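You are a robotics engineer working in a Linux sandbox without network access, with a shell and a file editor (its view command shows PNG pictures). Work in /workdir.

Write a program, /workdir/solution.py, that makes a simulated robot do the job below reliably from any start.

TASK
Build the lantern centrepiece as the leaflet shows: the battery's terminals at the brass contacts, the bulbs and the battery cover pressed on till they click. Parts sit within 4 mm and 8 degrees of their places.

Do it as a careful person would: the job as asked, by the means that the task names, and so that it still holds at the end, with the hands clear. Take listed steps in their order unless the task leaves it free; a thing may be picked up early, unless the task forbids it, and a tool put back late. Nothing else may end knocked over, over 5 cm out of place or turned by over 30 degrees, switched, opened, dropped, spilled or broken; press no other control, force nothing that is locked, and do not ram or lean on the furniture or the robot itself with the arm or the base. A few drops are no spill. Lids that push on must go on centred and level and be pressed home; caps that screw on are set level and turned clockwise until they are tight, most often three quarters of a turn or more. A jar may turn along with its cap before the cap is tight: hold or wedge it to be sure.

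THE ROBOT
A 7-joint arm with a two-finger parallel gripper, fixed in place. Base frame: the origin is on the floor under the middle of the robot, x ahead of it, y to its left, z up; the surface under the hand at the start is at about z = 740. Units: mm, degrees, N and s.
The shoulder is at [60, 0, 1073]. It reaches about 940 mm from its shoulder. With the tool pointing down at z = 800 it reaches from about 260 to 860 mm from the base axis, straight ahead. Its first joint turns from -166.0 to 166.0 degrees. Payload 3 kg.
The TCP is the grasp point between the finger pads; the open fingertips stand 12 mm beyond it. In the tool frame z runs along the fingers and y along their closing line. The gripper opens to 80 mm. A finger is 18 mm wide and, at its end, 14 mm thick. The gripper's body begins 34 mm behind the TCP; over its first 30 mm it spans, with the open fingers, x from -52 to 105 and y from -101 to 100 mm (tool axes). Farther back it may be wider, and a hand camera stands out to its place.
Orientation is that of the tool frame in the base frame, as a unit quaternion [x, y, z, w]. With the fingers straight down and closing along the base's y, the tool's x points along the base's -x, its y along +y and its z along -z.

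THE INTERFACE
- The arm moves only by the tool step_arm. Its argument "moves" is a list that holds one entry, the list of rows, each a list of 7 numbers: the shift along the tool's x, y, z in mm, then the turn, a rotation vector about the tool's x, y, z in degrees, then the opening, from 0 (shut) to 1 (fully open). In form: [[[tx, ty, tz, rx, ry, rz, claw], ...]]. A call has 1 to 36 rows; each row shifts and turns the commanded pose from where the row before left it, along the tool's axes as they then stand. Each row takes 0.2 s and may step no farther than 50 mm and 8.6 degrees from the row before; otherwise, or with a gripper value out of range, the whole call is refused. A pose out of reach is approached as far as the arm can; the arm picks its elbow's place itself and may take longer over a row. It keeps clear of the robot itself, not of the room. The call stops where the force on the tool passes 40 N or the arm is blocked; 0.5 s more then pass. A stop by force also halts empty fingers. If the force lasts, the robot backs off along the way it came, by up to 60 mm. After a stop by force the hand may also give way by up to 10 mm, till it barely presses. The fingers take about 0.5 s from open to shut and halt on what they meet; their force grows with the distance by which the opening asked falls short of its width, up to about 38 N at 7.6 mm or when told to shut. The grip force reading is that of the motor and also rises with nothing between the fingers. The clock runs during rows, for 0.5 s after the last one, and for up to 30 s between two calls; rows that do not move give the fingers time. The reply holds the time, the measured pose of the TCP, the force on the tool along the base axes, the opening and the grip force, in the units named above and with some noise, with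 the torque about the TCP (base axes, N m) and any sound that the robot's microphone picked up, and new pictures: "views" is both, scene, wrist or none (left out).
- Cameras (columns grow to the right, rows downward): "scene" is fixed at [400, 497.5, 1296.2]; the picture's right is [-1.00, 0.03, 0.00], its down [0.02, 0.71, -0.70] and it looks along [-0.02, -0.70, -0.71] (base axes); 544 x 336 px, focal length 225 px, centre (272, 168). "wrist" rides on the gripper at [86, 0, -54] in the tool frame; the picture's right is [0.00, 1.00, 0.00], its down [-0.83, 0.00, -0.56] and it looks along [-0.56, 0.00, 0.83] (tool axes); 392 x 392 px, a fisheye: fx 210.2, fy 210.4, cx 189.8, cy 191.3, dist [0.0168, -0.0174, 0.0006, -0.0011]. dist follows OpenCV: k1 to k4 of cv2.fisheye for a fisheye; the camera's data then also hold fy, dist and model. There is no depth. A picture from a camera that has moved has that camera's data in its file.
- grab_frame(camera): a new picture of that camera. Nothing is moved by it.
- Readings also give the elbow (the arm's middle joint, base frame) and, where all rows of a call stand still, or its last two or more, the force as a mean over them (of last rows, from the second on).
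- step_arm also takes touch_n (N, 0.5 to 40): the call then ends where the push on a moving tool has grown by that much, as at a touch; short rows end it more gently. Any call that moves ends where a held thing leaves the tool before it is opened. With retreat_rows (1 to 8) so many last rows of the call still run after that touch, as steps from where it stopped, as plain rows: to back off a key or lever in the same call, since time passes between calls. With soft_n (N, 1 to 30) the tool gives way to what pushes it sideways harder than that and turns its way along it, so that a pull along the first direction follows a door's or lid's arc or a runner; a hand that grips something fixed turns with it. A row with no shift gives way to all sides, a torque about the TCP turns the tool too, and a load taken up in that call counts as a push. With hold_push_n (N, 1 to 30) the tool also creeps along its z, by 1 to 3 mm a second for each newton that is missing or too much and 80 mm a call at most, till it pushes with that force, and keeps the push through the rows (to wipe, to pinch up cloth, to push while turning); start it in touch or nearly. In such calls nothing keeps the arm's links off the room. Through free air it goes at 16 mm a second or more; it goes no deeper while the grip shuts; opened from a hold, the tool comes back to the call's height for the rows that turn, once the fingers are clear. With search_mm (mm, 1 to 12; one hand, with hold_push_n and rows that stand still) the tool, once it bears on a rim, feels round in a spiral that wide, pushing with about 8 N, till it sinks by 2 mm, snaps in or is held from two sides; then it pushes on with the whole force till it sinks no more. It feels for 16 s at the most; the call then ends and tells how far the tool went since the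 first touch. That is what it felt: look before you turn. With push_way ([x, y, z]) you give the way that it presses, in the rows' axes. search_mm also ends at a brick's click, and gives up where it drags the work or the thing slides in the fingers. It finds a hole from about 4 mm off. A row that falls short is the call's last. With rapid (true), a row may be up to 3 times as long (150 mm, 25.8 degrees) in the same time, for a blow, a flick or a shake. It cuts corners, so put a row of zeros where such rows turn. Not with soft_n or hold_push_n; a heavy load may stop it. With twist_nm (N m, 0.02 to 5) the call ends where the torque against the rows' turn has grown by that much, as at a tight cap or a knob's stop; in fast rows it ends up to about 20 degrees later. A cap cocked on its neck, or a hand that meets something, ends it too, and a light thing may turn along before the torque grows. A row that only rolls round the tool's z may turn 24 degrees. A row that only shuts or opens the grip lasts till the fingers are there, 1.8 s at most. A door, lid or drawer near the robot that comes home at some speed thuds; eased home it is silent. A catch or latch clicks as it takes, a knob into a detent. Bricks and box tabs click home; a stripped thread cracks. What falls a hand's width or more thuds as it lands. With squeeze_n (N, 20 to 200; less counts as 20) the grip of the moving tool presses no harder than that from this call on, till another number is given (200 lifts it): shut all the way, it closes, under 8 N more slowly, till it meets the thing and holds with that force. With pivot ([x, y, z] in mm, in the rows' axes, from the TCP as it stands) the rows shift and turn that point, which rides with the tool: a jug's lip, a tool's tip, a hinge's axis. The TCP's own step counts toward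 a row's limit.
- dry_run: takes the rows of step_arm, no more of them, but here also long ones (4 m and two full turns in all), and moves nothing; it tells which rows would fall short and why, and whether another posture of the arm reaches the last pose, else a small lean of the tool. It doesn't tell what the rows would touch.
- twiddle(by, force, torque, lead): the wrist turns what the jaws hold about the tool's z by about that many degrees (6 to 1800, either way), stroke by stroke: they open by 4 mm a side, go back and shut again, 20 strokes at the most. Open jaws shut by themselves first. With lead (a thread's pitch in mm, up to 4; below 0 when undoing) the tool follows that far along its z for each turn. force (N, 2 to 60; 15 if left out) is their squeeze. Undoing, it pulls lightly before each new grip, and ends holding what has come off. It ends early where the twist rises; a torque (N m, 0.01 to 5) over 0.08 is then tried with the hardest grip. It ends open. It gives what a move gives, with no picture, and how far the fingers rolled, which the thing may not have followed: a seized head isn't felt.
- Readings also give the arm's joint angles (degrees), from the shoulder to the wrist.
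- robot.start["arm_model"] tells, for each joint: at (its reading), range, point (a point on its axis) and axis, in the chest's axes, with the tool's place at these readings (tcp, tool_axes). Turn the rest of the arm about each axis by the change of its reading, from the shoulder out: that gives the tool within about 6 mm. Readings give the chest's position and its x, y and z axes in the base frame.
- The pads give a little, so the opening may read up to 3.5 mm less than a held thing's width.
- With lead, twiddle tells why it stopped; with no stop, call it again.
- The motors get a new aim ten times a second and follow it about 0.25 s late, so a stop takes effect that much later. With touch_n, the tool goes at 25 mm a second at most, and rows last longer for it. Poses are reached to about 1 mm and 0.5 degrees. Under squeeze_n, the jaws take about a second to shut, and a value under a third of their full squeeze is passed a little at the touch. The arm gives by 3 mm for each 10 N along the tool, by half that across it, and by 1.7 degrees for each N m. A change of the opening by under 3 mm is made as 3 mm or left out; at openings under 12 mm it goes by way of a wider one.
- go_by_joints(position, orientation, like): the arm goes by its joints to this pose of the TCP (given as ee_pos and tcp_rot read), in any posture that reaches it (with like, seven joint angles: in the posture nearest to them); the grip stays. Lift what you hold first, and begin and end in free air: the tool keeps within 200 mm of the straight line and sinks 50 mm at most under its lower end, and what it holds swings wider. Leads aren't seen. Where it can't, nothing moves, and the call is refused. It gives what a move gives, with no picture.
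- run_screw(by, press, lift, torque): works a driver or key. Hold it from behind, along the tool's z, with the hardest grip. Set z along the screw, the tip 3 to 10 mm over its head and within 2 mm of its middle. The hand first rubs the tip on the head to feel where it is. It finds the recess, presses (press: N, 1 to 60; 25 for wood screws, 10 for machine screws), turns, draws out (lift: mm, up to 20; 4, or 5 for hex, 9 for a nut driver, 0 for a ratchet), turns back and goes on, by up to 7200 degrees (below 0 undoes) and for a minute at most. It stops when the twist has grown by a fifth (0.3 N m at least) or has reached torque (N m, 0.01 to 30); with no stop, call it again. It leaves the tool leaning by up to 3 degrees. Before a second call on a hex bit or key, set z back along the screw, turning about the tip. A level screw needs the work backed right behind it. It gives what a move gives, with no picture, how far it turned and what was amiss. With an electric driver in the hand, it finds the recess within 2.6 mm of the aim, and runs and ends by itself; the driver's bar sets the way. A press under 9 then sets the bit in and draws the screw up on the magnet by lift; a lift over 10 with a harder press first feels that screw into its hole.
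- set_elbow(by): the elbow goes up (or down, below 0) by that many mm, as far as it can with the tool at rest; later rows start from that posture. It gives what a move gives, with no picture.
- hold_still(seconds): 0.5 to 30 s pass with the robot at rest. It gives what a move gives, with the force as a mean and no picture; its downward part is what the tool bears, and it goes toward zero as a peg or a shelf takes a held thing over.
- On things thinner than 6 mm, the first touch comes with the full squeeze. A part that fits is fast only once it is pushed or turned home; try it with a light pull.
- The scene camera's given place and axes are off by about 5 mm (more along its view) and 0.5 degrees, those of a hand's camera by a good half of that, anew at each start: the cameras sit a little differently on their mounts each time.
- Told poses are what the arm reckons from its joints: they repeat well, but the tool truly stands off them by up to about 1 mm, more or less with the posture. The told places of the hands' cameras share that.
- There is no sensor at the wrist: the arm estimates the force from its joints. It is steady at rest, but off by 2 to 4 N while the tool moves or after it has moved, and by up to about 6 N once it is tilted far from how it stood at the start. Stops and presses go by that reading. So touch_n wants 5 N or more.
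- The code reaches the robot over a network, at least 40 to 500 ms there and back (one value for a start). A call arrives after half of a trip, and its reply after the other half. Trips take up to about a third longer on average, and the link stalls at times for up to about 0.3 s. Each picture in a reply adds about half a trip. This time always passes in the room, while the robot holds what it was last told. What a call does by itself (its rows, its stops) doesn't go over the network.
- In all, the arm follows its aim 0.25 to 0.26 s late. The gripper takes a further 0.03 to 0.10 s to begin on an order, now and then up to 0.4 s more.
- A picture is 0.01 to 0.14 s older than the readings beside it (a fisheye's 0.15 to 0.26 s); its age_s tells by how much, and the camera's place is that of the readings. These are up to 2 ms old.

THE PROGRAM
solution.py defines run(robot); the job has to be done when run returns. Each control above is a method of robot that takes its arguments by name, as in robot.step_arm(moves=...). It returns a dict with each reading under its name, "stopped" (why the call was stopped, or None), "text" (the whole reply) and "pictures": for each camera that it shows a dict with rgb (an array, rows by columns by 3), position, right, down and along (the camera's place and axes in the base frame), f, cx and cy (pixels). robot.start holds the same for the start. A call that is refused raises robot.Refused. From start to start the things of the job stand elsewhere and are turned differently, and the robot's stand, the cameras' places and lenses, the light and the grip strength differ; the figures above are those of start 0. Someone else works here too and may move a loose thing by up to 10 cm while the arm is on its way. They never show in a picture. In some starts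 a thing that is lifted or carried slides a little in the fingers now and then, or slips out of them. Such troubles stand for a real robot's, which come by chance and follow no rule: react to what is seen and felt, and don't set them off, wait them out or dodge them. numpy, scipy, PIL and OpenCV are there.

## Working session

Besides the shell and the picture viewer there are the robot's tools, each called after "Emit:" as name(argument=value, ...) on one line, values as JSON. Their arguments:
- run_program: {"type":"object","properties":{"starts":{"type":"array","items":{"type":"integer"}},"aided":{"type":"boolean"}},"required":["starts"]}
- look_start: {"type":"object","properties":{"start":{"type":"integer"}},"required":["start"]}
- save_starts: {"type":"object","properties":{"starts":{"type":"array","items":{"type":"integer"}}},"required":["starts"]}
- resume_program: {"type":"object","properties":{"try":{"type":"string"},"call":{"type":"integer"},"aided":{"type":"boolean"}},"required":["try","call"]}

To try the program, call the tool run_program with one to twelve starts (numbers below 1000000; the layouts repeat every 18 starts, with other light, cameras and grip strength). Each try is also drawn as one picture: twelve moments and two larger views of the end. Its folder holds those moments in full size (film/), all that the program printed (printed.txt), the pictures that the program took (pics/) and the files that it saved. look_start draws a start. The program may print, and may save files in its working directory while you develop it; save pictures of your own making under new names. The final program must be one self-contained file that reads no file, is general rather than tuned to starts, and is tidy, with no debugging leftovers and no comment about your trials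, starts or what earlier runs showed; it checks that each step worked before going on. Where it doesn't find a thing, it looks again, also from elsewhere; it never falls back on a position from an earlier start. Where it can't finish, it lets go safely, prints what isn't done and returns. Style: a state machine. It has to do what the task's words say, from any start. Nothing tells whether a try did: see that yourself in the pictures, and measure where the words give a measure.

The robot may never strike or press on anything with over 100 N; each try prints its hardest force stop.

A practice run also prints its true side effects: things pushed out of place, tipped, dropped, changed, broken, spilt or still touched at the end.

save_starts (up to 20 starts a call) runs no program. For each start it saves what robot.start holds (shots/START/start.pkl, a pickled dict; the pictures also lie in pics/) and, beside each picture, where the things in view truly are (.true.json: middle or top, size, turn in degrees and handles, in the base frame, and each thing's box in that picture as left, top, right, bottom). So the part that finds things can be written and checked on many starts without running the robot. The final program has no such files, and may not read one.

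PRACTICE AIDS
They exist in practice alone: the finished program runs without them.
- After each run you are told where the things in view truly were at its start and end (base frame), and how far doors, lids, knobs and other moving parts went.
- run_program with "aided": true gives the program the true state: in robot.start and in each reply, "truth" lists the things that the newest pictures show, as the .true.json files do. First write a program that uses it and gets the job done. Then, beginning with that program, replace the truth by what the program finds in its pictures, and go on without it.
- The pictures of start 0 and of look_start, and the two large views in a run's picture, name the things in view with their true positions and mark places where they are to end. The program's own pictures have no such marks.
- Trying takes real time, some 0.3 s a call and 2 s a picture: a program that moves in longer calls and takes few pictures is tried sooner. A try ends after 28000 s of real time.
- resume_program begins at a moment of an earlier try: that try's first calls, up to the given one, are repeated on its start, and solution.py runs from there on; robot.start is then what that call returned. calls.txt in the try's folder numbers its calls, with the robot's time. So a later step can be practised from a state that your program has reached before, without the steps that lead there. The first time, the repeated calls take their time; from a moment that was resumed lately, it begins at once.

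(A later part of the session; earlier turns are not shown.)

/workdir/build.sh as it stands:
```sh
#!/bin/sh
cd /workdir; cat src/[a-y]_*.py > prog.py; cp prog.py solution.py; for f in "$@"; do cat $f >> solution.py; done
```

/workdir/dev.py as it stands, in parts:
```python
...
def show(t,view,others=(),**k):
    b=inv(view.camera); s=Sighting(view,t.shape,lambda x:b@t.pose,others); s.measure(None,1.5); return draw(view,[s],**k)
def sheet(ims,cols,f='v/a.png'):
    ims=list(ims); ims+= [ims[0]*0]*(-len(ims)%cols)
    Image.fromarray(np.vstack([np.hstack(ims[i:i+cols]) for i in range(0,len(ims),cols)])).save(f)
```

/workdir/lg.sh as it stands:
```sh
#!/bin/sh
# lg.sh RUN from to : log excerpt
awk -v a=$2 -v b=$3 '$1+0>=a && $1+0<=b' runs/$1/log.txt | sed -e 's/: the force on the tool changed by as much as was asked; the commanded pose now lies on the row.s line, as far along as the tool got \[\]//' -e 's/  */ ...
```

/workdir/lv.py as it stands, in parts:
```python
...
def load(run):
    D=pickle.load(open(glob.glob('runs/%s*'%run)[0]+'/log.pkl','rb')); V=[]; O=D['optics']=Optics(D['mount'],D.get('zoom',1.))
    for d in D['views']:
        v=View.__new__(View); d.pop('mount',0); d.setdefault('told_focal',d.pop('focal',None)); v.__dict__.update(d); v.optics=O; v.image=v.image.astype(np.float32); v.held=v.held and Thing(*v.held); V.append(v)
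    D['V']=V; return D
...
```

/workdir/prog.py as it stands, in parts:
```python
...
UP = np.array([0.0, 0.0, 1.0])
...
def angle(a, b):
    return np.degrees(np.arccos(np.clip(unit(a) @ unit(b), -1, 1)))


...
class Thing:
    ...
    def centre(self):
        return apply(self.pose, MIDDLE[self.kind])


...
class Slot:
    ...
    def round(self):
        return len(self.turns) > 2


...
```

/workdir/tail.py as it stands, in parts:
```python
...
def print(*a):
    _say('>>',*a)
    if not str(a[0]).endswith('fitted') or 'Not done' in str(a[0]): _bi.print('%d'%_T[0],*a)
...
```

```bash
cd /workdir && for s in 260 261 262 263; do echo == $s; grep -E "stray|TEST|nudg|sag| plan .*(aside)" runs/043_start$s/log.txt | sed -e 's/  */ /g' | grep -v "^ *[0-9.]* loc" | cut -c1-165; done
```

```text
== 260
 208.0 >> TEST DROP short stem [100 23 36]
 267.9 plan short stem [774 361 751] cost 35 tilt -12 aside
 288.9 sag short stem 46 [-0.3 0.2 -3.0 0.0 2.2 0.4] sup 0.76
 330.2 sag short stem 51 [1.1 0.8 -0.3 -0.8 1.8 0.8] sup 0.72
 370.6 >> TEST DROP medium stem [-3 -16 41]
 466.4 stray medium stem [680 456 758] [80, 81, 82] ('[679.1 457.6 759.4]', 'tilt 102', 'score 0.49') truth [([679.0, 456.0, 761.0], 103)]
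 512.9 >> nudging the medium stem free
 636.1 stray medium stem [692 378 761] [112, 113, 114] None truth [([692.0, 377.0, 765.0], 112)]
 718.9 stray medium stem [693 379 760] [134, 135, 136] ('[692.2 378.5 762.7]', 'tilt 111', 'score 0.49') truth [([692.0, 377.0, 765.0], 112)]
 718.9 plan medium stem [692 378 763] cost 23 tilt -1 aside
 839.9 >> TEST DROP long stem [-90 -15 44]
 938.1 stray long stem [727 509 764] [175, 176, 177] ('[723.7 508.1 769.4]', 'tilt 84', 'score 0.55') truth [([723.0, 507.0, 771.0], 85)]
 938.1 >> nudging the long stem free
1075.1 stray long stem [733 481 764] [201, 202, 203] ('[732.4 479.8 764.0]', 'tilt 89', 'score 0.54') truth [([733.0, 480.0, 766.0], 90)]
1075.1 plan long stem [732 480 764] cost 36 tilt 40 aside
1146.6 sag long stem 213 [0.2 0.4 3.2 -0.1 3.0 -0.3] sup 0.83
1194.9 >> TEST DROP bulb [-24 -19 34]
1292.8 stray bulb [699 479 770] [242, 243, 244] ('[698.6 477.8 768.4]', 'tilt 92', 'score 0.93') truth [([699.0, 477.0, 768.0], 93)]
1292.8 plan bulb [699 478 768] cost 6 tilt -24 aside
1719.2 >> TEST DROP yellow lantern [63 -12 48]
1815.6 stray yellow lantern [706 400 784] [320, 321, 322] ('[706.3 399.9 783.5]', 'tilt 0', 'score 0.91') truth [([707.0, 400.0, 783.0], 0)]
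1815.6 plan yellow lantern [706 400 783] cost 4 tilt 0 aside
== 261
 259.3 >> TEST DROP short stem [55 13 48]
 325.5 plan short stem [697 367 752] cost 38 tilt 12 aside
 451.8 >> TEST DROP medium stem [103 24 39]
 522.7 >> nudging the medium stem free
 570.7 >> nudging the medium stem free
 614.2 >> nudging the medium stem free
 663.8 plan medium stem [793 195 751] cost 54 tilt -0 aside
 795.3 >> TEST DROP long stem [32 -19 43]
 920.2 sag long stem 113 [3.1 -6.8 -6.3 3.0 3.6 -2.7] sup 0.53
 932.7 sag long stem 114 [8.8 -0.3 -8.9 0.4 7.4 0.1] sup 0.73
 967.6 sag long stem 119 [-0.6 2.8 0.6 -1.1 -0.5 1.3] sup 0.73
1012.9 sag long stem 125 [-1.1 1.3 1.2 -0.4 -0.9 0.6] sup 0.74
1062.5 >> TEST DROP bulb [-7 -19 43]
1436.9 sag white lantern 167 [-0.5 0.0 1.2 -0.0 0.0 -0.0] sup 0.43
1487.7 sag white lantern 173 [-0.6 0.0 1.1 0.0 0.1 0.0] sup 0.64
1542.6 >> TEST DROP yellow lantern [103 18 39]
1671.8 stray yellow lantern [837 255 756] [203, 204, 205] ('[847.8 255.8 765.0]', 'tilt 43', 'score 0.81') truth [([847.0, 255.0, 766.0], 137)]
1671.8 plan yellow lantern [848 256 765] cost 10 tilt -21 aside
1756.5 sag yellow lantern 216 [-0.5 0.0 1.3 0.0 0.0 0.0] sup 0.66
== 262
 193.1 >> TEST DROP short stem [-71 -29 35]
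 282.6 stray short stem [684 524 753] [57, 58, 59] ('[692.2 526.3 751.7]', 'tilt 80', 'score 0.45') truth [([699.0, 517.0, 769.0], 1), ([692.0, 527.0, 751.0], 78)]
 323.6 plan long stem [589 578 794] cost 43 tilt 0 aside
 365.8 plan short stem [692 526 752] cost 24 tilt -20 aside
 384.9 sag short stem 72 [-0.3 -0.2 -1.0 0.2 -1.3 -0.3] sup 0.92
 485.9 >> TEST DROP medium stem [52 22 39]
 535.8 plan medium stem [651 330 751] cost 26 tilt 21 aside
 553.6 sag medium stem 98 [-2.3 3.3 2.0 -1.2 1.1 2.4] sup 0.50
 560.7 sag medium stem 99 [2.4 0.6 -4.5 0.3 2.5 0.9] sup 0.76
 638.4 >> TEST DROP long stem [56 -14 49]
 652.2 plan long stem [701 341 751] cost 38 tilt -0 aside
 671.1 sag long stem 115 [-3.1 0.6 -14.5 -0.1 -8.7 -0.5] sup 0.55
 764.8 >> TEST DROP bulb [107 28 41]
 871.9 plan bulb [596 317 748] cost 20 tilt -0 aside
1073.1 plan bulb [799 27 748] cost 23 tilt -15 aside
1162.1 plan bulb [834 339 748] cost 38 tilt 30 aside
1308.4 sag white lantern 197 [-0.4 0.0 1.0 0.0 0.1 0.0] sup 0.70
1347.8 >> TEST DROP yellow lantern [98 27 39]
1409.0 plan yellow lantern [820 306 767] cost 34 tilt -10 aside
== 263
 210.6 >> TEST DROP short stem [42 15 38]
 307.4 stray short stem [724 333 768] [59, 60, 61] ('[722.9 329.8 772.8]', 'tilt 77', 'score 0.47') truth [([723.0, 330.0, 772.0], 78)]
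 307.4 plan short stem [723 330 773] cost 1 tilt 32 aside
 396.3 plan medium stem [664 533 782] cost 33 tilt -12 aside
 509.9 >> TEST DROP medium stem [97 -22 40]
 631.0 plan medium stem [756 248 751] cost 43 tilt 8 aside
 657.9 sag medium stem 116 [6.2 0.5 -28.1 0.6 23.3 0.7] sup 0.60
 737.6 >> TEST DROP long stem [83 19 36]
 844.9 sag long stem 150 [15.0 -1.8 -19.0 0.7 13.9 -0.9] sup 0.74
 901.5 >> TEST DROP bulb [7 16 47]
1006.0 stray bulb [740 353 771] [182, 183, 184] ('[737.6 352.4 769.6]', 'tilt 88', 'score 0.71') truth []
1006.0 plan bulb [738 352 770] cost 2 tilt 35 aside
1218.7 plan bulb [490 305 748] cost 23 tilt -0 aside
1301.9 plan bulb [563 310 748] cost 24 tilt 30 aside
1360.7 sag bulb 229 [2.7 -0.1 2.0 0.0 -0.0 -0.0] sup 0.58
1484.6 >> TEST DROP yellow lantern [-51 -12 37]
1585.9 stray yellow lantern [710 413 784] [271, 272, 273] ('[710.3 412.2 783.8]', 'tilt 0', 'score 0.93') truth [([710.0, 413.0, 783.0], 0)]
1585.9 plan yellow lantern [710 412 784] cost 5 tilt -0 aside
```

```bash
cd /workdir && export OMP_NUM_THREADS=1 OPENBLAS_NUM_THREADS=1 && cat > t83.py <<'E'
from lv import *
ims=[]
for run,idx in (('043_start261',(113,114)),('043_start262',(98,99,115)),('043_start263',(116,150)),('043_start260',(46,))):
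    D=load(run)
    for i in idx:
        v=D['V'][i]; h=v.held; tr=[t for t in v.truth or [] if t['name']==h.kind and norm(np.array(t['centre'])-h.centre)<40]
        print(run,i,h.kind,'gap',v.gap,'est',h.centre.round(1),'tilt %.0f'%angle(h.pose[:3,2],UP),'truth',[(t['centre'],t['tilt']) for t in tr])
        ims.append(show(h,v,size=300))
sheet(ims,4)
E
python t83.py; ./lg.sh 043_start261 860 975 | grep -vE " map |found_again|standing" | head -40
```

```text
043_start261 113 long stem gap 26.8 est [769.9 192.6 865.7] tilt 88 truth [([770.0, 194.0, 872.0], 98)]
043_start261 114 long stem gap 26.8 est [500.2  24.3 865. ] tilt 8 truth [([499.0, 25.0, 866.0], 9)]
043_start262 98 medium stem gap 27.0 est [653.6 333.  860. ] tilt 84 truth [([651.0, 333.0, 864.0], 83)]
043_start262 99 medium stem gap 27.0 est [483.8  74.3 841. ] tilt 85 truth [([484.0, 72.0, 841.0], 81)]
043_start262 115 long stem gap 11.5 est [702.9 338.5 868.7] tilt 93 truth [([702.0, 338.0, 871.0], 98)]
043_start263 116 medium stem gap 26.4 est [752.  249.6 875.6] tilt 106 truth [([751.0, 249.0, 875.0], 106)]
043_start263 150 long stem gap 26.7 est [558.8  84.9 868.6] tilt 14 truth [([558.0, 85.0, 869.0], 16)]
043_start260 46 short stem gap 26.7 est [773.9 361.2 865.3] tilt 80 truth [([775.0, 361.0, 864.0], 78)]
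 889.3 loc follow_foot foot [96, 97] [-0.13 0.28 -0.34 0 0 0] sup [0.79 0.77]
 889.3 cpu 5
 889.3 CHOOSE call 412 long stem
 889.3 plan long stem [778 192 751] cost 3 tilt 40 
 889.3 APPROACH call 412 long stem
 907.9 loc approach long stem [111, 112] [-1.31 0.46 0.02 0 0 0.83] sup [0.51 0.38]
 907.9 GRASP call 418 long stem
 920.2 hold long stem [113] [0.11 0 0.08 0.01 0.02 -0.01] sup 0.20 gap 26.8
 920.2 sag long stem 113 [3.1 -6.8 -6.3 3.0 3.6 -2.7] sup 0.53
 920.2 >> the long stem has slid in the fingers
 920.2 CARRY call 425 long stem
 932.7 hold long stem [114] [0.02 -0.48 -0.13 0.13 0.06 -0.14] sup 0.48 gap 26.8
 932.7 sag long stem 114 [8.8 -0.3 -8.9 0.4 7.4 0.1] sup 0.73
 932.7 >> the long stem has slid in the fingers
 932.7 CARRY call 430 long stem
 936.3 hold long stem [115] [0.07 0.11 -0.04 -0.03 0.03 0.05] sup 0.77 gap 26.8
 936.3 loc follow_foot foot [115] [0.50 -0.98 -0.77 0 0 -0.01] sup [0.77]
 936.3 INSERT call 432 long stem
 940.1 hold long stem [116] [-0.01 0 0.01 0 0.02 0] sup 0.72 gap 26.8
 940.1 loc follow_foot foot [116] [-0.01 -0.22 -0.64 0 0 0.05] sup [0.75]
 946.6 ! stopped in row 6 [497.3 25.7 861.9] F [-0.1 0.2 -3.9] gap 26.4
 949.3 hold long stem [117] [-0.14 0.95 0.04 -0.23 -0.04 0.32] sup 0.63 gap 26.4
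 955.7 ! stopped in row 5 [498.9 24.9 861.9] F [-0.1 1.8 -2.2] gap 26.4
 958.5 hold long stem [118] [-0.11 1.07 0.03 -0.26 -0.04 0.36] sup 0.62 gap 26.4
 964.8 ! stopped in row 6 [496.7 26.3 861.8] F [0.2 -0.2 -3.4] gap 26.4
 967.6 hold long stem [119] [-0.16 0.36 -0.07 -0.06 -0.02 0.07] sup 0.46 gap 26.4
 967.6 sag long stem 119 [-0.6 2.8 0.6 -1.1 -0.5 1.3] sup 0.73
 967.6 >> the long stem has slid in the fingers
 969.8 CARRY call 453 long stem
 972.4 hold long stem [120] [0.04 0.13 -0.05 -0.04 0.04 0.06] sup 0.76 gap 26.4
 972.4 loc follow_foot foot [120] [-0.04 0.11 -0.44 0 0 0.02] sup [0.79]
 972.4 INSERT call 455 long stem
```

View /workdir/v/a.png

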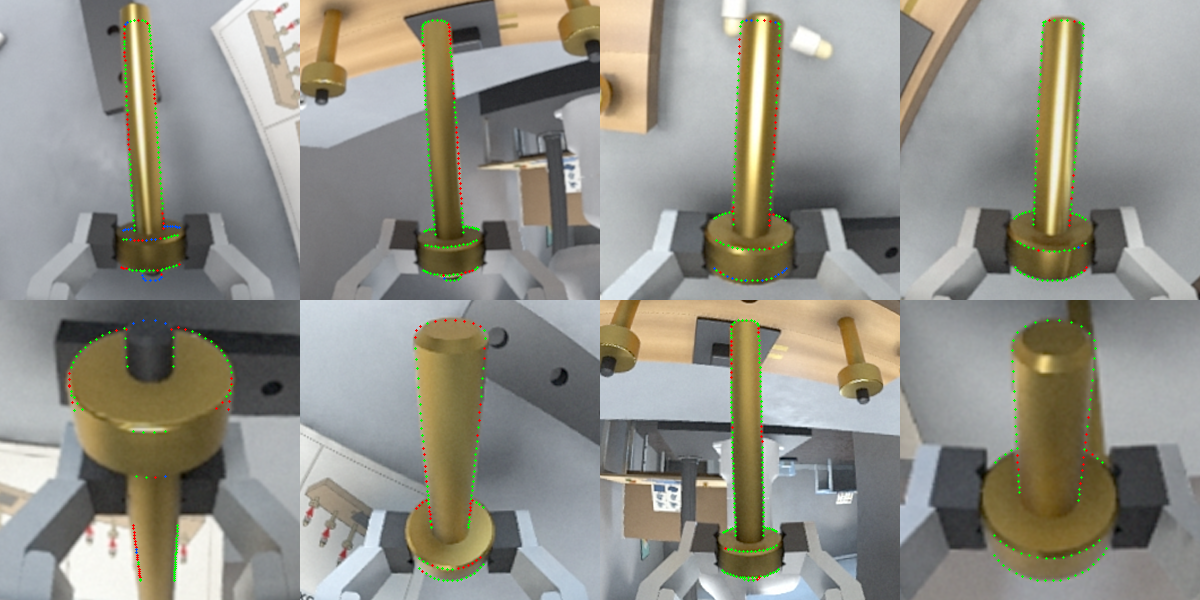

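```bash
cd /workdir && ./build.sh && python lint.py && cp solution.py v/final_v10.py && rm -rf src_v10 && cp -r src src_v10 && diff v/final_v9.py solution.py | grep -c '^[<>]'; awk 'length>120' solution.py | wc -l; grep -nE "TEST|_D\b|pickle|truth" solution.py
```

```text
2206 lines
50
0
```

Emit:
run_program(starts=[264,265,266,267,268,269,270,271,272,273,274,275])

```text
start 264: the program ran to its end; ended at 942 s after 733 calls; force stops 0; side effects: none; picture: runs/044_start264/film.png
truly, at the start (base frame, mm): oak centrepiece foot middle [591.0, 67.0, 754.0], turned -88.0 degrees; short stem middle [777.0, 275.0, 769.0], turned 175.0 degrees; small white lantern middle [674.0, -401.0, 763.0], turned -130.0 degrees; medium stem middle [579.0, 540.0, 781.0], turned -29.0 degrees; small yellow lantern middle [384.0, -90.0, 763.0], turned -17.0 degrees; long stem middle [850.0, 370.0, 794.0], turned -90.0 degrees; small red lantern middle [572.0, -220.0, 763.0], turned 98.0 degrees; medium stem middle [587.0, 293.0, 781.0], turned 15.0 degrees; small yellow lantern middle [744.0, -243.0, 763.0], turned -151.0 degrees; short stem middle [374.0, 342.0, 769.0], turned 52.0 degrees; small white lantern middle [453.0, -335.0, 763.0], turned 87.0 degrees; block battery middle [711.0, -51.0, 748.0], turned -169.0 degrees; lantern bulb middle [498.0, 131.0, 748.0], turned -71.0 degrees; lantern bulb middle [542.0, 416.0, 748.0], turned -179.0 degrees; lantern bulb middle [537.0, 298.0, 748.0], turned 132.0 degrees; lantern bulb middle [518.0, 349.0, 748.0], turned 108.0 degrees
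truly, at the end (base frame, mm): oak centrepiece foot middle [591.0, 67.0, 754.0], turned -88.0 degrees; short stem middle [627.0, -72.0, 777.0], turned 176.0 degrees; small white lantern middle [628.0, -72.0, 821.0], turned -70.0 degrees; medium stem middle [624.0, -2.0, 789.0], turned -69.0 degrees; small yellow lantern middle [624.0, -3.0, 846.0], turned 28.0 degrees; long stem middle [622.0, 68.0, 802.0], turned 78.0 degrees; small red lantern middle [622.0, 67.0, 871.0], turned 161.0 degrees; medium stem middle [619.0, 137.0, 789.0], turned 1.0 degrees; small yellow lantern middle [620.0, 138.0, 846.0], turned -104.0 degrees; small white lantern middle [618.0, 208.0, 821.0], turned 164.0 degrees; battery cover middle [569.0, 66.0, 776.0], turned -88.0 degrees; stem holder middle [720.0, 360.0, 750.0], turned -90.0 degrees; leaflet middle [911.0, 92.0, 873.0], turned -89.0 degrees
battery fitted
cover fitted
short stem fitted
short stem fitted
medium stem fitted
medium stem fitted
long stem fitted
bulb fitted
bulb fitted
bulb fitted
bulb put aside
bulb fitted
bulb put aside
bulb fitted
white lantern fitted
white lantern fitted
yellow lantern fitted
yellow lantern fitted
red lantern fitted
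The centrepiece is built.

start 265: the program ran to its end; ended at 1013 s after 729 calls; force stops 0; side effects: none; picture: runs/044_start265/film.png
truly, at the start (base frame, mm): oak centrepiece foot middle [480.0, 195.0, 754.0], turned 105.0 degrees; short stem middle [651.0, 508.0, 769.0], turned -179.0 degrees; small white lantern middle [697.0, -171.0, 763.0], turned 172.0 degrees; medium stem middle [643.0, 101.0, 781.0], turned -13.0 degrees; small yellow lantern middle [573.0, -60.0, 763.0], turned -63.0 degrees; long stem middle [576.0, 433.0, 794.0], turned 40.0 degrees; small red lantern middle [728.0, -15.0, 763.0], turned 26.0 degrees; medium stem middle [703.0, 338.0, 781.0], turned 53.0 degrees; small yellow lantern middle [864.0, -110.0, 763.0], turned 20.0 degrees; short stem middle [707.0, 601.0, 769.0], turned 128.0 degrees; small white lantern middle [576.0, -140.0, 763.0], turned -173.0 degrees; block battery middle [757.0, 63.0, 748.0], turned -126.0 degrees; lantern bulb middle [515.0, 493.0, 748.0], turned 6.0 degrees; lantern bulb middle [623.0, 607.0, 748.0], turned -99.0 degrees; lantern bulb middle [668.0, 395.0, 748.0], turned 55.0 degrees; lantern bulb middle [583.0, 593.0, 748.0], turned -101.0 degrees
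truly, at the end (base frame, mm): oak centrepiece foot middle [480.0, 195.0, 754.0], turned 105.0 degrees; short stem middle [487.0, 52.0, 777.0], turned 136.0 degrees; small white lantern middle [487.0, 51.0, 821.0], turned -128.0 degrees; medium stem middle [432.0, 255.0, 789.0], turned 3.0 degrees; small yellow lantern middle [470.0, 119.0, 846.0], turned 15.0 degrees; long stem middle [451.0, 187.0, 802.0], turned 28.0 degrees; small red lantern middle [451.0, 186.0, 871.0], turned 74.0 degrees; medium stem middle [469.0, 119.0, 789.0], turned 42.0 degrees; small yellow lantern middle [433.0, 254.0, 846.0], turned 111.0 degrees; short stem middle [414.0, 322.0, 777.0], turned -54.0 degrees; small white lantern middle [414.0, 321.0, 821.0], turned -143.0 degrees; battery cover middle [502.0, 201.0, 776.0], turned 105.0 degrees
battery put aside
battery fitted
the cover has slid in the fingers
cover fitted
short stem fitted
long stem put aside
short stem fitted
medium stem fitted
medium stem fitted
long stem fitted
bulb fitted
bulb fitted
bulb fitted
bulb put aside
bulb fitted
bulb fitted
white lantern fitted
white lantern fitted
yellow lantern fitted
yellow lantern fitted
red lantern fitted
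The centrepiece is built.

start 266: the program ran to its end; ended at 862 s after 713 calls; force stops 0; side effects: none; picture: runs/044_start266/film.png
truly, at the start (base frame, mm): oak centrepiece foot middle [401.0, -226.0, 754.0], turned 14.0 degrees; short stem middle [770.0, -131.0, 769.0], turned -132.0 degrees; small white lantern middle [436.0, -614.0, 763.0], turned -136.0 degrees; medium stem middle [727.0, -312.0, 781.0], turned 63.0 degrees; small yellow lantern middle [241.0, -439.0, 763.0], turned -102.0 degrees; long stem middle [503.0, 17.0, 794.0], turned 106.0 degrees; small red lantern middle [371.0, -539.0, 763.0], turned -143.0 degrees; medium stem middle [731.0, -165.0, 781.0], turned 128.0 degrees; small yellow lantern middle [328.0, -639.0, 763.0], turned 31.0 degrees; short stem middle [833.0, -338.0, 769.0], turned 121.0 degrees; small white lantern middle [124.0, -488.0, 763.0], turned -29.0 degrees; block battery middle [457.0, -525.0, 748.0], turned 175.0 degrees; lantern bulb middle [654.0, -137.0, 748.0], turned -108.0 degrees; lantern bulb middle [620.0, -75.0, 748.0], turned -165.0 degrees; lantern bulb middle [678.0, -85.0, 748.0], turned 120.0 degrees; lantern bulb middle [725.0, -60.0, 748.0], turned 106.0 degrees
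truly, at the end (base frame, mm): oak centrepiece foot middle [401.0, -226.0, 754.0], turned 14.0 degrees; short stem middle [258.0, -231.0, 777.0], turned 151.0 degrees; small white lantern middle [530.0, -162.0, 821.0], turned -101.0 degrees; medium stem middle [326.0, -214.0, 789.0], turned -139.0 degrees; small yellow lantern middle [461.0, -179.0, 846.0], turned -73.0 degrees; long stem middle [393.0, -196.0, 802.0], turned 59.0 degrees; small red lantern middle [394.0, -197.0, 871.0], turned -123.0 degrees; medium stem middle [462.0, -179.0, 789.0], turned 114.0 degrees; small yellow lantern middle [326.0, -214.0, 846.0], turned 45.0 degrees; short stem middle [530.0, -162.0, 777.0], turned -25.0 degrees; small white lantern middle [257.0, -231.0, 821.0], turned -162.0 degrees; battery cover middle [407.0, -248.0, 776.0], turned -166.0 degrees
pressing the battery home
battery fitted
cover fitted
short stem fitted
short stem fitted
medium stem fitted
medium stem fitted
long stem fitted
bulb fitted
bulb fitted
bulb fitted
bulb fitted
bulb put aside
bulb fitted
white lantern fitted
the red lantern is not where it was seen
white lantern fitted
yellow lantern fitted
yellow lantern fitted
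red lantern fitted
The centrepiece is built.

start 267: the program ran to its end; ended at 931 s after 739 calls; force stops 0; side effects: none; picture: runs/044_start267/film.png
truly, at the start (base frame, mm): oak centrepiece foot middle [495.0, 81.0, 754.0], turned -172.0 degrees; short stem middle [692.0, 421.0, 769.0], turned -7.0 degrees; small white lantern middle [780.0, -293.0, 763.0], turned 144.0 degrees; medium stem middle [437.0, 344.0, 781.0], turned -2.0 degrees; small yellow lantern middle [505.0, -157.0, 763.0], turned -1.0 degrees; long stem middle [852.0, 418.0, 794.0], turned 100.0 degrees; small red lantern middle [720.0, -3.0, 763.0], turned -174.0 degrees; medium stem middle [841.0, 234.0, 781.0], turned -179.0 degrees; small yellow lantern middle [828.0, -159.0, 763.0], turned 27.0 degrees; short stem middle [506.0, 236.0, 769.0], turned -164.0 degrees; small white lantern middle [627.0, -154.0, 763.0], turned 71.0 degrees; block battery middle [825.0, 33.0, 748.0], turned -13.0 degrees; lantern bulb middle [558.0, 305.0, 748.0], turned -152.0 degrees; lantern bulb middle [460.0, 294.0, 748.0], turned -134.0 degrees; lantern bulb middle [614.0, 573.0, 748.0], turned 20.0 degrees; lantern bulb middle [597.0, 401.0, 748.0], turned 174.0 degrees
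truly, at the end (base frame, mm): oak centrepiece foot middle [495.0, 81.0, 754.0], turned -172.0 degrees; short stem middle [638.0, 70.0, 777.0], turned -28.0 degrees; small white lantern middle [361.0, 31.0, 821.0], turned -27.0 degrees; medium stem middle [569.0, 61.0, 789.0], turned -38.0 degrees; small yellow lantern middle [569.0, 59.0, 846.0], turned 23.0 degrees; long stem middle [499.0, 51.0, 802.0], turned -126.0 degrees; small red lantern middle [498.0, 50.0, 871.0], turned -137.0 degrees; medium stem middle [429.0, 42.0, 789.0], turned -57.0 degrees; small yellow lantern middle [430.0, 42.0, 846.0], turned 160.0 degrees; small white lantern middle [638.0, 70.0, 821.0], turned 94.0 degrees; lantern bulb middle [360.0, 32.0, 813.0], turned -97.0 degrees; battery cover middle [492.0, 103.0, 776.0], turned 8.0 degrees
battery fitted
cover fitted
short stem fitted
short stem fitted
medium stem fitted
medium stem fitted
long stem fitted
bulb fitted
bulb fitted
bulb fitted
bulb fitted
bulb put aside
bulb fitted
white lantern fitted
white lantern fitted
yellow lantern fitted
yellow lantern fitted
red lantern fitted
The centrepiece is built.

start 268: the program ran to its end; ended at 998 s after 705 calls; force stops 0; side effects: none; picture: runs/044_start268/film.png
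truly, at the start (base frame, mm): oak centrepiece foot middle [501.0, 199.0, 754.0], turned -74.0 degrees; short stem middle [708.0, 345.0, 769.0], turned -167.0 degrees; small white lantern middle [787.0, -204.0, 763.0], turned -79.0 degrees; medium stem middle [477.0, 509.0, 781.0], turned 43.0 degrees; small yellow lantern middle [403.0, -48.0, 763.0], turned 90.0 degrees; long stem middle [646.0, 414.0, 794.0], turned -66.0 degrees; small red lantern middle [661.0, -6.0, 763.0], turned -69.0 degrees; medium stem middle [821.0, 416.0, 781.0], turned -150.0 degrees; small yellow lantern middle [813.0, -55.0, 763.0], turned -41.0 degrees; short stem middle [682.0, 616.0, 769.0], turned 162.0 degrees; small white lantern middle [533.0, -117.0, 763.0], turned -5.0 degrees; block battery middle [736.0, 81.0, 748.0], turned -98.0 degrees; lantern bulb middle [643.0, 337.0, 748.0], turned 38.0 degrees; lantern bulb middle [511.0, 436.0, 748.0], turned 21.0 degrees; lantern bulb middle [607.0, 569.0, 748.0], turned 75.0 degrees; lantern bulb middle [769.0, 355.0, 748.0], turned -166.0 degrees
truly, at the end (base frame, mm): oak centrepiece foot middle [502.0, 199.0, 754.0], turned -74.0 degrees; small white lantern middle [570.0, 73.0, 821.0], turned -17.0 degrees; medium stem middle [511.0, 275.0, 789.0], turned 19.0 degrees; small yellow lantern middle [550.0, 140.0, 846.0], turned 150.0 degrees; long stem middle [531.0, 208.0, 802.0], turned -66.0 degrees; small red lantern middle [531.0, 208.0, 871.0], turned 7.0 degrees; medium stem middle [550.0, 140.0, 789.0], turned 20.0 degrees; small yellow lantern middle [512.0, 275.0, 846.0], turned 5.0 degrees; short stem middle [570.0, 73.0, 777.0], turned -64.0 degrees; small white lantern middle [493.0, 341.0, 821.0],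 turned 55.0 degrees; battery cover middle [480.0, 193.0, 776.0], turned 106.0 degrees
battery fitted
cover fitted
short stem fitted
short stem fitted
medium stem fitted
medium stem fitted
long stem fitted
bulb fitted
bulb fitted
bulb fitted
bulb put aside
bulb fitted
bulb put aside
bulb fitted
white lantern fitted
white lantern fitted
yellow lantern fitted
yellow lantern fitted
red lantern fitted
The centrepiece is built.

start 269: the program ran to its end; ended at 915 s after 738 calls; force stops 0; side effects: none; picture: runs/044_start269/film.png
truly, at the start (base frame, mm): oak centrepiece foot middle [589.0, 122.0, 754.0], turned -87.0 degrees; short stem middle [797.0, 381.0, 769.0], turned -136.0 degrees; small white lantern middle [653.0, -200.0, 763.0], turned 108.0 degrees; medium stem middle [446.0, 451.0, 781.0], turned -100.0 degrees; small yellow lantern middle [355.0, -9.0, 763.0], turned 39.0 degrees; long stem middle [537.0, 483.0, 794.0], turned 105.0 degrees; small red lantern middle [720.0, -18.0, 763.0], turned 41.0 degrees; medium stem middle [854.0, 431.0, 781.0], turned 154.0 degrees; small yellow lantern middle [744.0, -130.0, 763.0], turned 76.0 degrees; short stem middle [654.0, 373.0, 769.0], turned 42.0 degrees; small white lantern middle [529.0, -271.0, 763.0], turned -136.0 degrees; block battery middle [746.0, 165.0, 748.0], turned -51.0 degrees; lantern bulb middle [483.0, 373.0, 748.0], turned 70.0 degrees; lantern bulb middle [560.0, 333.0, 748.0], turned 102.0 degrees; lantern bulb middle [572.0, 416.0, 748.0], turned 40.0 degrees; lantern bulb middle [626.0, 481.0, 748.0], turned -5.0 degrees
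truly, at the end (base frame, mm): oak centrepiece foot middle [589.0, 122.0, 754.0], turned -87.0 degrees; short stem middle [627.0, -16.0, 777.0], turned -175.0 degrees; small white lantern middle [627.0, -16.0, 821.0], turned 155.0 degrees; medium stem middle [616.0, 194.0, 789.0], turned -118.0 degrees; small yellow lantern middle [624.0, 54.0, 846.0], turned 10.0 degrees; long stem middle [620.0, 124.0, 802.0], turned 84.0 degrees; small red lantern middle [621.0, 124.0, 871.0], turned -75.0 degrees; medium stem middle [623.0, 54.0, 789.0], turned -60.0 degrees; small yellow lantern middle [617.0, 193.0, 846.0], turned 125.0 degrees; short stem middle [613.0, 264.0, 777.0], turned 70.0 degrees; small white lantern middle [613.0, 264.0, 821.0], turned -71.0 degrees; battery cover middle [567.0, 121.0, 776.0], turned 93.0 degrees; stem holder middle [720.0, 460.0, 750.0], turned -90.0 degrees
battery fitted
cover fitted
short stem fitted
short stem fitted
medium stem fitted
the medium stem has slid in the fingers
medium stem fitted
long stem fitted
bulb fitted
bulb fitted
bulb fitted
bulb put aside
bulb fitted
bulb put aside
bulb fitted
white lantern fitted
white lantern fitted
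yellow lantern fitted
yellow lantern fitted
red lantern fitted
The centrepiece is built.

start 270: the program ran to its end; ended at 932 s after 787 calls; force stops 0; side effects: none; picture: runs/044_start270/film.png
truly, at the start (base frame, mm): oak centrepiece foot middle [552.0, -107.0, 754.0], turned 22.0 degrees; short stem middle [471.0, 43.0, 769.0], turned 165.0 degrees; small white lantern middle [668.0, -479.0, 763.0], turned 95.0 degrees; medium stem middle [548.0, 126.0, 781.0], turned 84.0 degrees; small yellow lantern middle [527.0, -299.0, 763.0], turned 146.0 degrees; long stem middle [806.0, 295.0, 794.0], turned -37.0 degrees; small red lantern middle [615.0, -321.0, 763.0], turned 90.0 degrees; medium stem middle [540.0, 247.0, 781.0], turned -90.0 degrees; small yellow lantern middle [786.0, -304.0, 763.0], turned 155.0 degrees; short stem middle [475.0, 159.0, 769.0], turned -131.0 degrees; small white lantern middle [491.0, -442.0, 763.0], turned -42.0 degrees; block battery middle [775.0, -148.0, 748.0], turned -107.0 degrees; lantern bulb middle [631.0, 60.0, 748.0], turned 38.0 degrees; lantern bulb middle [598.0, 290.0, 748.0], turned 164.0 degrees; lantern bulb middle [450.0, 366.0, 748.0], turned 177.0 degrees; lantern bulb middle [663.0, 267.0, 748.0], turned -72.0 degrees
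truly, at the end (base frame, mm): oak centrepiece foot middle [552.0, -107.0, 754.0], turned 22.0 degrees; small white lantern middle [670.0, -28.0, 821.0], turned 142.0 degrees; medium stem middle [606.0, -53.0, 789.0], turned 54.0 degrees; small yellow lantern middle [476.0, -106.0, 846.0], turned 166.0 degrees; long stem middle [541.0, -79.0, 802.0], turned -73.0 degrees; small red lantern middle [541.0, -80.0, 871.0], turned 108.0 degrees; medium stem middle [476.0, -105.0, 789.0], turned -121.0 degrees; small yellow lantern middle [606.0, -53.0, 846.0], turned 163.0 degrees; short stem middle [671.0, -27.0, 777.0], turned 61.0 degrees; small white lantern middle [411.0, -131.0, 821.0], turned -19.0 degrees; battery cover middle [561.0, -128.0, 776.0], turned -158.0 degrees; stem holder middle [720.0, 260.0, 750.0], turned -90.0 degrees; leaflet middle [922.0, -36.0, 873.0], turned -88.0 degrees
battery fitted
cover fitted
short stem fitted
short stem fitted
medium stem fitted
medium stem fitted
the long stem has slid in the fingers
the long stem is working loose
the long stem has slid in the fingers
long stem fitted
bulb fitted
bulb fitted
pressing the bulb home
bulb fitted
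the bulb is not where it was seen
the bulb is not where it was seen
bulb fitted
bulb put aside
bulb fitted
white lantern fitted
white lantern fitted
yellow lantern fitted
yellow lantern fitted
red lantern fitted
The centrepiece is built.

start 271: the program ran to its end; ended at 1134 s after 697 calls; force stops 0; side effects: none; picture: runs/044_start271/film.png
truly, at the start (base frame, mm): oak centrepiece foot middle [597.0, 66.0, 754.0], turned -92.0 degrees; short stem middle [549.0, 276.0, 769.0], turned -105.0 degrees; small white lantern middle [738.0, -287.0, 763.0], turned 17.0 degrees; medium stem middle [706.0, -7.0, 781.0], turned -62.0 degrees; small yellow lantern middle [493.0, -202.0, 763.0], turned 14.0 degrees; long stem middle [648.0, 482.0, 794.0], turned 137.0 degrees; small red lantern middle [658.0, -167.0, 763.0], turned 67.0 degrees; medium stem middle [664.0, 423.0, 781.0], turned -165.0 degrees; small yellow lantern middle [937.0, -166.0, 763.0], turned 59.0 degrees; short stem middle [492.0, 36.0, 769.0], turned 27.0 degrees; small white lantern middle [496.0, -370.0, 763.0], turned -151.0 degrees; block battery middle [755.0, -88.0, 748.0], turned -84.0 degrees; lantern bulb middle [501.0, 212.0, 748.0], turned 142.0 degrees; lantern bulb middle [392.0, 246.0, 748.0], turned 113.0 degrees; lantern bulb middle [569.0, 329.0, 748.0], turned 28.0 degrees; lantern bulb middle [622.0, 292.0, 748.0], turned 123.0 degrees
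truly, at the end (base frame, mm): oak centrepiece foot middle [597.0, 66.0, 754.0], turned -92.0 degrees; short stem middle [622.0, -75.0, 777.0], turned -153.0 degrees; small white lantern middle [633.0, 204.0, 821.0], turned 73.0 degrees; medium stem middle [630.0, 135.0, 789.0], turned -44.0 degrees; small yellow lantern middle [631.0, 134.0, 846.0], turned 71.0 degrees; long stem middle [628.0, 65.0, 802.0], turned 105.0 degrees; small red lantern middle [628.0, 64.0, 871.0], turned 156.0 degrees; medium stem middle [625.0, -5.0, 789.0], turned 125.0 degrees; small yellow lantern middle [625.0, -6.0, 846.0], turned 100.0 degrees; small white lantern middle [623.0, -75.0, 821.0], turned -77.0 degrees; battery cover middle [575.0, 67.0, 776.0], turned -92.0 degrees; stem holder middle [720.0, 360.0, 750.0], turned -90.0 degrees; leaflet middle [914.0, 103.0, 873.0], turned -89.0 degrees
battery fitted
cover fitted
short stem fitted
short stem fitted
medium stem fitted
medium stem fitted
long stem fitted
bulb fitted
bulb fitted
bulb fitted
bulb fitted
bulb fitted
white lantern fitted
white lantern fitted
yellow lantern fitted
yellow lantern put aside
yellow lantern fitted
red lantern fitted
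The centrepiece is built.

start 272: the program ran to its end; ended at 1108 s after 794 calls; force stops 0; side effects: none; picture: runs/044_start272/film.png
truly, at the start (base frame, mm): oak centrepiece foot middle [465.0, 115.0, 754.0], turned 176.0 degrees; short stem middle [676.0, 282.0, 769.0], turned -126.0 degrees; small white lantern middle [649.0, -253.0, 763.0], turned -128.0 degrees; medium stem middle [733.0, 296.0, 781.0], turned 179.0 degrees; small yellow lantern middle [525.0, -28.0, 763.0], turned 180.0 degrees; long stem middle [518.0, 611.0, 794.0], turned -114.0 degrees; small red lantern middle [600.0, -55.0, 763.0], turned 90.0 degrees; medium stem middle [819.0, 443.0, 781.0], turned 178.0 degrees; small yellow lantern middle [674.0, -136.0, 763.0], turned -60.0 degrees; short stem middle [517.0, 243.0, 769.0], turned -139.0 degrees; small white lantern middle [447.0, -225.0, 763.0], turned 38.0 degrees; block battery middle [727.0, 18.0, 748.0], turned 2.0 degrees; lantern bulb middle [609.0, 239.0, 748.0], turned 20.0 degrees; lantern bulb middle [432.0, 373.0, 748.0], turned 26.0 degrees; lantern bulb middle [496.0, 457.0, 748.0], turned 19.0 degrees; lantern bulb middle [572.0, 343.0, 748.0], turned -165.0 degrees
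truly, at the end (base frame, mm): oak centrepiece foot middle [465.0, 116.0, 754.0], turned 176.0 degrees; short stem middle [323.0, 95.0, 777.0], turned 35.0 degrees; small white lantern middle [322.0, 94.0, 821.0], turned 93.0 degrees; medium stem middle [533.0, 80.0, 789.0], turned 145.0 degrees; small yellow lantern middle [391.0, 90.0, 846.0], turned 100.0 degrees; long stem middle [463.0, 85.0, 802.0], turned -162.0 degrees; small red lantern middle [463.0, 85.0, 871.0], turned 71.0 degrees; medium stem middle [393.0, 90.0, 789.0], turned -13.0 degrees; small yellow lantern middle [532.0, 81.0, 846.0], turned -48.0 degrees; small white lantern middle [603.0, 76.0, 821.0], turned 65.0 degrees; lantern bulb middle [323.0, 95.0, 813.0], turned 73.0 degrees; battery cover middle [466.0, 138.0, 776.0], turned 176.0 degrees
battery fitted
medium stem put aside
cover fitted
short stem fitted
short stem fitted
medium stem fitted
medium stem fitted
long stem fitted
the bulb is not where it was seen
bulb fitted
pressing the bulb home
pressing the bulb home
pressing the bulb home
bulb fitted
bulb fitted
bulb fitted
bulb put aside
bulb fitted
white lantern fitted
white lantern fitted
yellow lantern fitted
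yellow lantern fitted
red lantern fitted
Not done: no click from a bulb

start 273: the program ran to its end; ended at 1121 s after 804 calls; force stops 0; side effects: none; picture: runs/044_start273/film.png
truly, at the start (base frame, mm): oak centrepiece foot middle [605.0, 138.0, 754.0], turned -99.0 degrees; short stem middle [606.0, 574.0, 769.0], turned -60.0 degrees; small white lantern middle [810.0, -115.0, 763.0], turned -71.0 degrees; medium stem middle [753.0, 134.0, 781.0], turned 22.0 degrees; small yellow lantern middle [610.0, -99.0, 763.0], turned -50.0 degrees; long stem middle [712.0, 581.0, 794.0], turned -128.0 degrees; small red lantern middle [696.0, -127.0, 763.0], turned -100.0 degrees; medium stem middle [759.0, 243.0, 781.0], turned 17.0 degrees; small yellow lantern middle [791.0, -258.0, 763.0], turned 39.0 degrees; short stem middle [842.0, 190.0, 769.0], turned 159.0 degrees; small white lantern middle [700.0, -303.0, 763.0], turned 48.0 degrees; block battery middle [853.0, 68.0, 748.0], turned 101.0 degrees; lantern bulb middle [480.0, 298.0, 748.0], turned -62.0 degrees; lantern bulb middle [594.0, 360.0, 748.0], turned 16.0 degrees; lantern bulb middle [626.0, 495.0, 748.0], turned -42.0 degrees; lantern bulb middle [684.0, 383.0, 748.0], turned -97.0 degrees
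truly, at the end (base frame, mm): oak centrepiece foot middle [605.0, 138.0, 754.0], turned -99.0 degrees; short stem middle [612.0, -5.0, 777.0], turned -114.0 degrees; small white lantern middle [612.0, -6.0, 821.0], turned -47.0 degrees; medium stem middle [624.0, 64.0, 789.0], turned -145.0 degrees; small yellow lantern middle [625.0, 63.0, 846.0], turned -107.0 degrees; long stem middle [635.0, 133.0, 802.0], turned 17.0 degrees; small red lantern middle [636.0, 132.0, 871.0], turned -65.0 degrees; medium stem middle [646.0, 202.0, 789.0], turned 34.0 degrees; small yellow lantern middle [647.0, 202.0, 846.0], turned 74.0 degrees; short stem middle [658.0, 271.0, 777.0], turned 159.0 degrees; small white lantern middle [657.0, 270.0, 821.0], turned 97.0 degrees; battery cover middle [583.0, 142.0, 776.0], turned 81.0 degrees; stem holder middle [820.0, 460.0, 750.0], turned -90.0 degrees
carry: the battery is no longer between the fingers
the medium stem is not where it was seen
the battery has slid in the fingers
battery fitted
medium stem put aside
short stem put aside
cover fitted
short stem fitted
short stem fitted
medium stem fitted
the medium stem has slid in the fingers
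medium stem fitted
long stem fitted
bulb fitted
bulb fitted
bulb put aside
bulb fitted
bulb fitted
bulb put aside
bulb fitted
white lantern fitted
white lantern fitted
yellow lantern fitted
yellow lantern fitted
red lantern fitted
The centrepiece is built.

start 274: the program ran to its end; ended at 1023 s after 685 calls; force stops 0; side effects: none; picture: runs/044_start274/film.png
truly, at the start (base frame, mm): oak centrepiece foot middle [442.0, 150.0, 754.0], turned -179.0 degrees; short stem middle [639.0, 320.0, 769.0], turned -59.0 degrees; small white lantern middle [557.0, -214.0, 763.0], turned -134.0 degrees; medium stem middle [617.0, 562.0, 781.0], turned 179.0 degrees; small yellow lantern middle [491.0, -49.0, 763.0], turned 36.0 degrees; long stem middle [426.0, 355.0, 794.0], turned -83.0 degrees; small red lantern middle [753.0, -99.0, 763.0], turned 107.0 degrees; medium stem middle [665.0, 385.0, 781.0], turned -136.0 degrees; small yellow lantern middle [722.0, -238.0, 763.0], turned 127.0 degrees; short stem middle [751.0, 119.0, 769.0], turned -24.0 degrees; small white lantern middle [351.0, -202.0, 763.0], turned -42.0 degrees; block battery middle [635.0, -58.0, 748.0], turned -134.0 degrees; lantern bulb middle [438.0, 259.0, 748.0], turned -74.0 degrees; lantern bulb middle [460.0, 408.0, 748.0], turned -29.0 degrees; lantern bulb middle [383.0, 434.0, 748.0], turned -161.0 degrees; lantern bulb middle [580.0, 241.0, 754.0], turned 56.0 degrees
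truly, at the end (base frame, mm): oak centrepiece foot middle [442.0, 150.0, 754.0], turned -179.0 degrees; small white lantern middle [583.0, 121.0, 821.0], turned -105.0 degrees; medium stem middle [372.0, 119.0, 789.0], turned -19.0 degrees; small yellow lantern middle [373.0, 120.0, 846.0], turned 165.0 degrees; long stem middle [442.0, 120.0, 802.0], turned -132.0 degrees; small red lantern middle [442.0, 121.0, 871.0], turned 123.0 degrees; small yellow lantern middle [512.0, 121.0, 846.0], turned 144.0 degrees; small white lantern middle [303.0, 119.0, 821.0], turned -89.0 degrees; lantern bulb middle [303.0, 119.0, 813.0], turned 90.0 degrees; battery cover middle [442.0, 173.0, 776.0], turned -179.0 degrees
battery fitted
the cover has slid in the fingers
cover fitted
short stem fitted
short stem fitted
medium stem fitted
medium stem fitted
long stem fitted
bulb fitted
bulb fitted
bulb fitted
bulb fitted
bulb fitted
white lantern fitted
carry: the white lantern is no longer between the fingers
white lantern fitted
yellow lantern fitted
yellow lantern fitted
red lantern fitted
The centrepiece is built.

start 275: the program ran to its end; ended at 980 s after 771 calls; force stops 0; side effects: none; picture: runs/044_start275/film.png
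truly, at the start (base frame, mm): oak centrepiece foot middle [541.0, 136.0, 754.0], turned -87.0 degrees; short stem middle [462.0, 403.0, 769.0], turned -8.0 degrees; small white lantern middle [560.0, -202.0, 763.0], turned 174.0 degrees; medium stem middle [556.0, 448.0, 781.0], turned -174.0 degrees; small yellow lantern middle [565.0, -99.0, 763.0], turned -108.0 degrees; long stem middle [799.0, 506.0, 794.0], turned 129.0 degrees; small red lantern middle [669.0, 12.0, 763.0], turned -177.0 degrees; medium stem middle [620.0, 550.0, 781.0], turned 11.0 degrees; small yellow lantern middle [806.0, -95.0, 763.0], turned -75.0 degrees; short stem middle [739.0, 285.0, 769.0], turned -43.0 degrees; small white lantern middle [652.0, -276.0, 763.0], turned -108.0 degrees; block battery middle [749.0, 16.0, 748.0], turned -17.0 degrees; lantern bulb middle [620.0, 383.0, 754.0], turned 91.0 degrees; lantern bulb middle [518.0, 517.0, 748.0], turned 12.0 degrees; lantern bulb middle [567.0, 627.0, 748.0], turned 85.0 degrees; lantern bulb middle [578.0, 371.0, 748.0], turned -176.0 degrees
truly, at the end (base frame, mm): oak centrepiece foot middle [541.0, 136.0, 754.0], turned -87.0 degrees; short stem middle [579.0, -3.0, 777.0], turned -41.0 degrees; small white lantern middle [580.0, -2.0, 821.0], turned -138.0 degrees; medium stem middle [568.0, 208.0, 789.0], turned 159.0 degrees; small yellow lantern middle [576.0, 68.0, 846.0], turned -105.0 degrees; long stem middle [572.0, 138.0, 802.0], turned -62.0 degrees; small red lantern middle [572.0, 138.0, 871.0], turned 64.0 degrees; medium stem middle [576.0, 68.0, 789.0], turned -29.0 degrees; small yellow lantern middle [568.0, 208.0, 846.0], turned -42.0 degrees; small white lantern middle [563.0, 277.0,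 821.0], turned -46.0 degrees; battery cover middle [519.0, 134.0, 776.0], turned 93.0 degrees; stem holder middle [720.0, 460.0, 750.0], turned -90.0 degrees
battery fitted
cover fitted
short stem fitted
short stem fitted
medium stem fitted
medium stem fitted
long stem fitted
bulb fitted
bulb fitted
bulb put aside
bulb fitted
bulb put aside
bulb fitted
bulb put aside
bulb fitted
white lantern fitted
white lantern fitted
yellow lantern fitted
yellow lantern fitted
red lantern fitted
The centrepiece is built.
```

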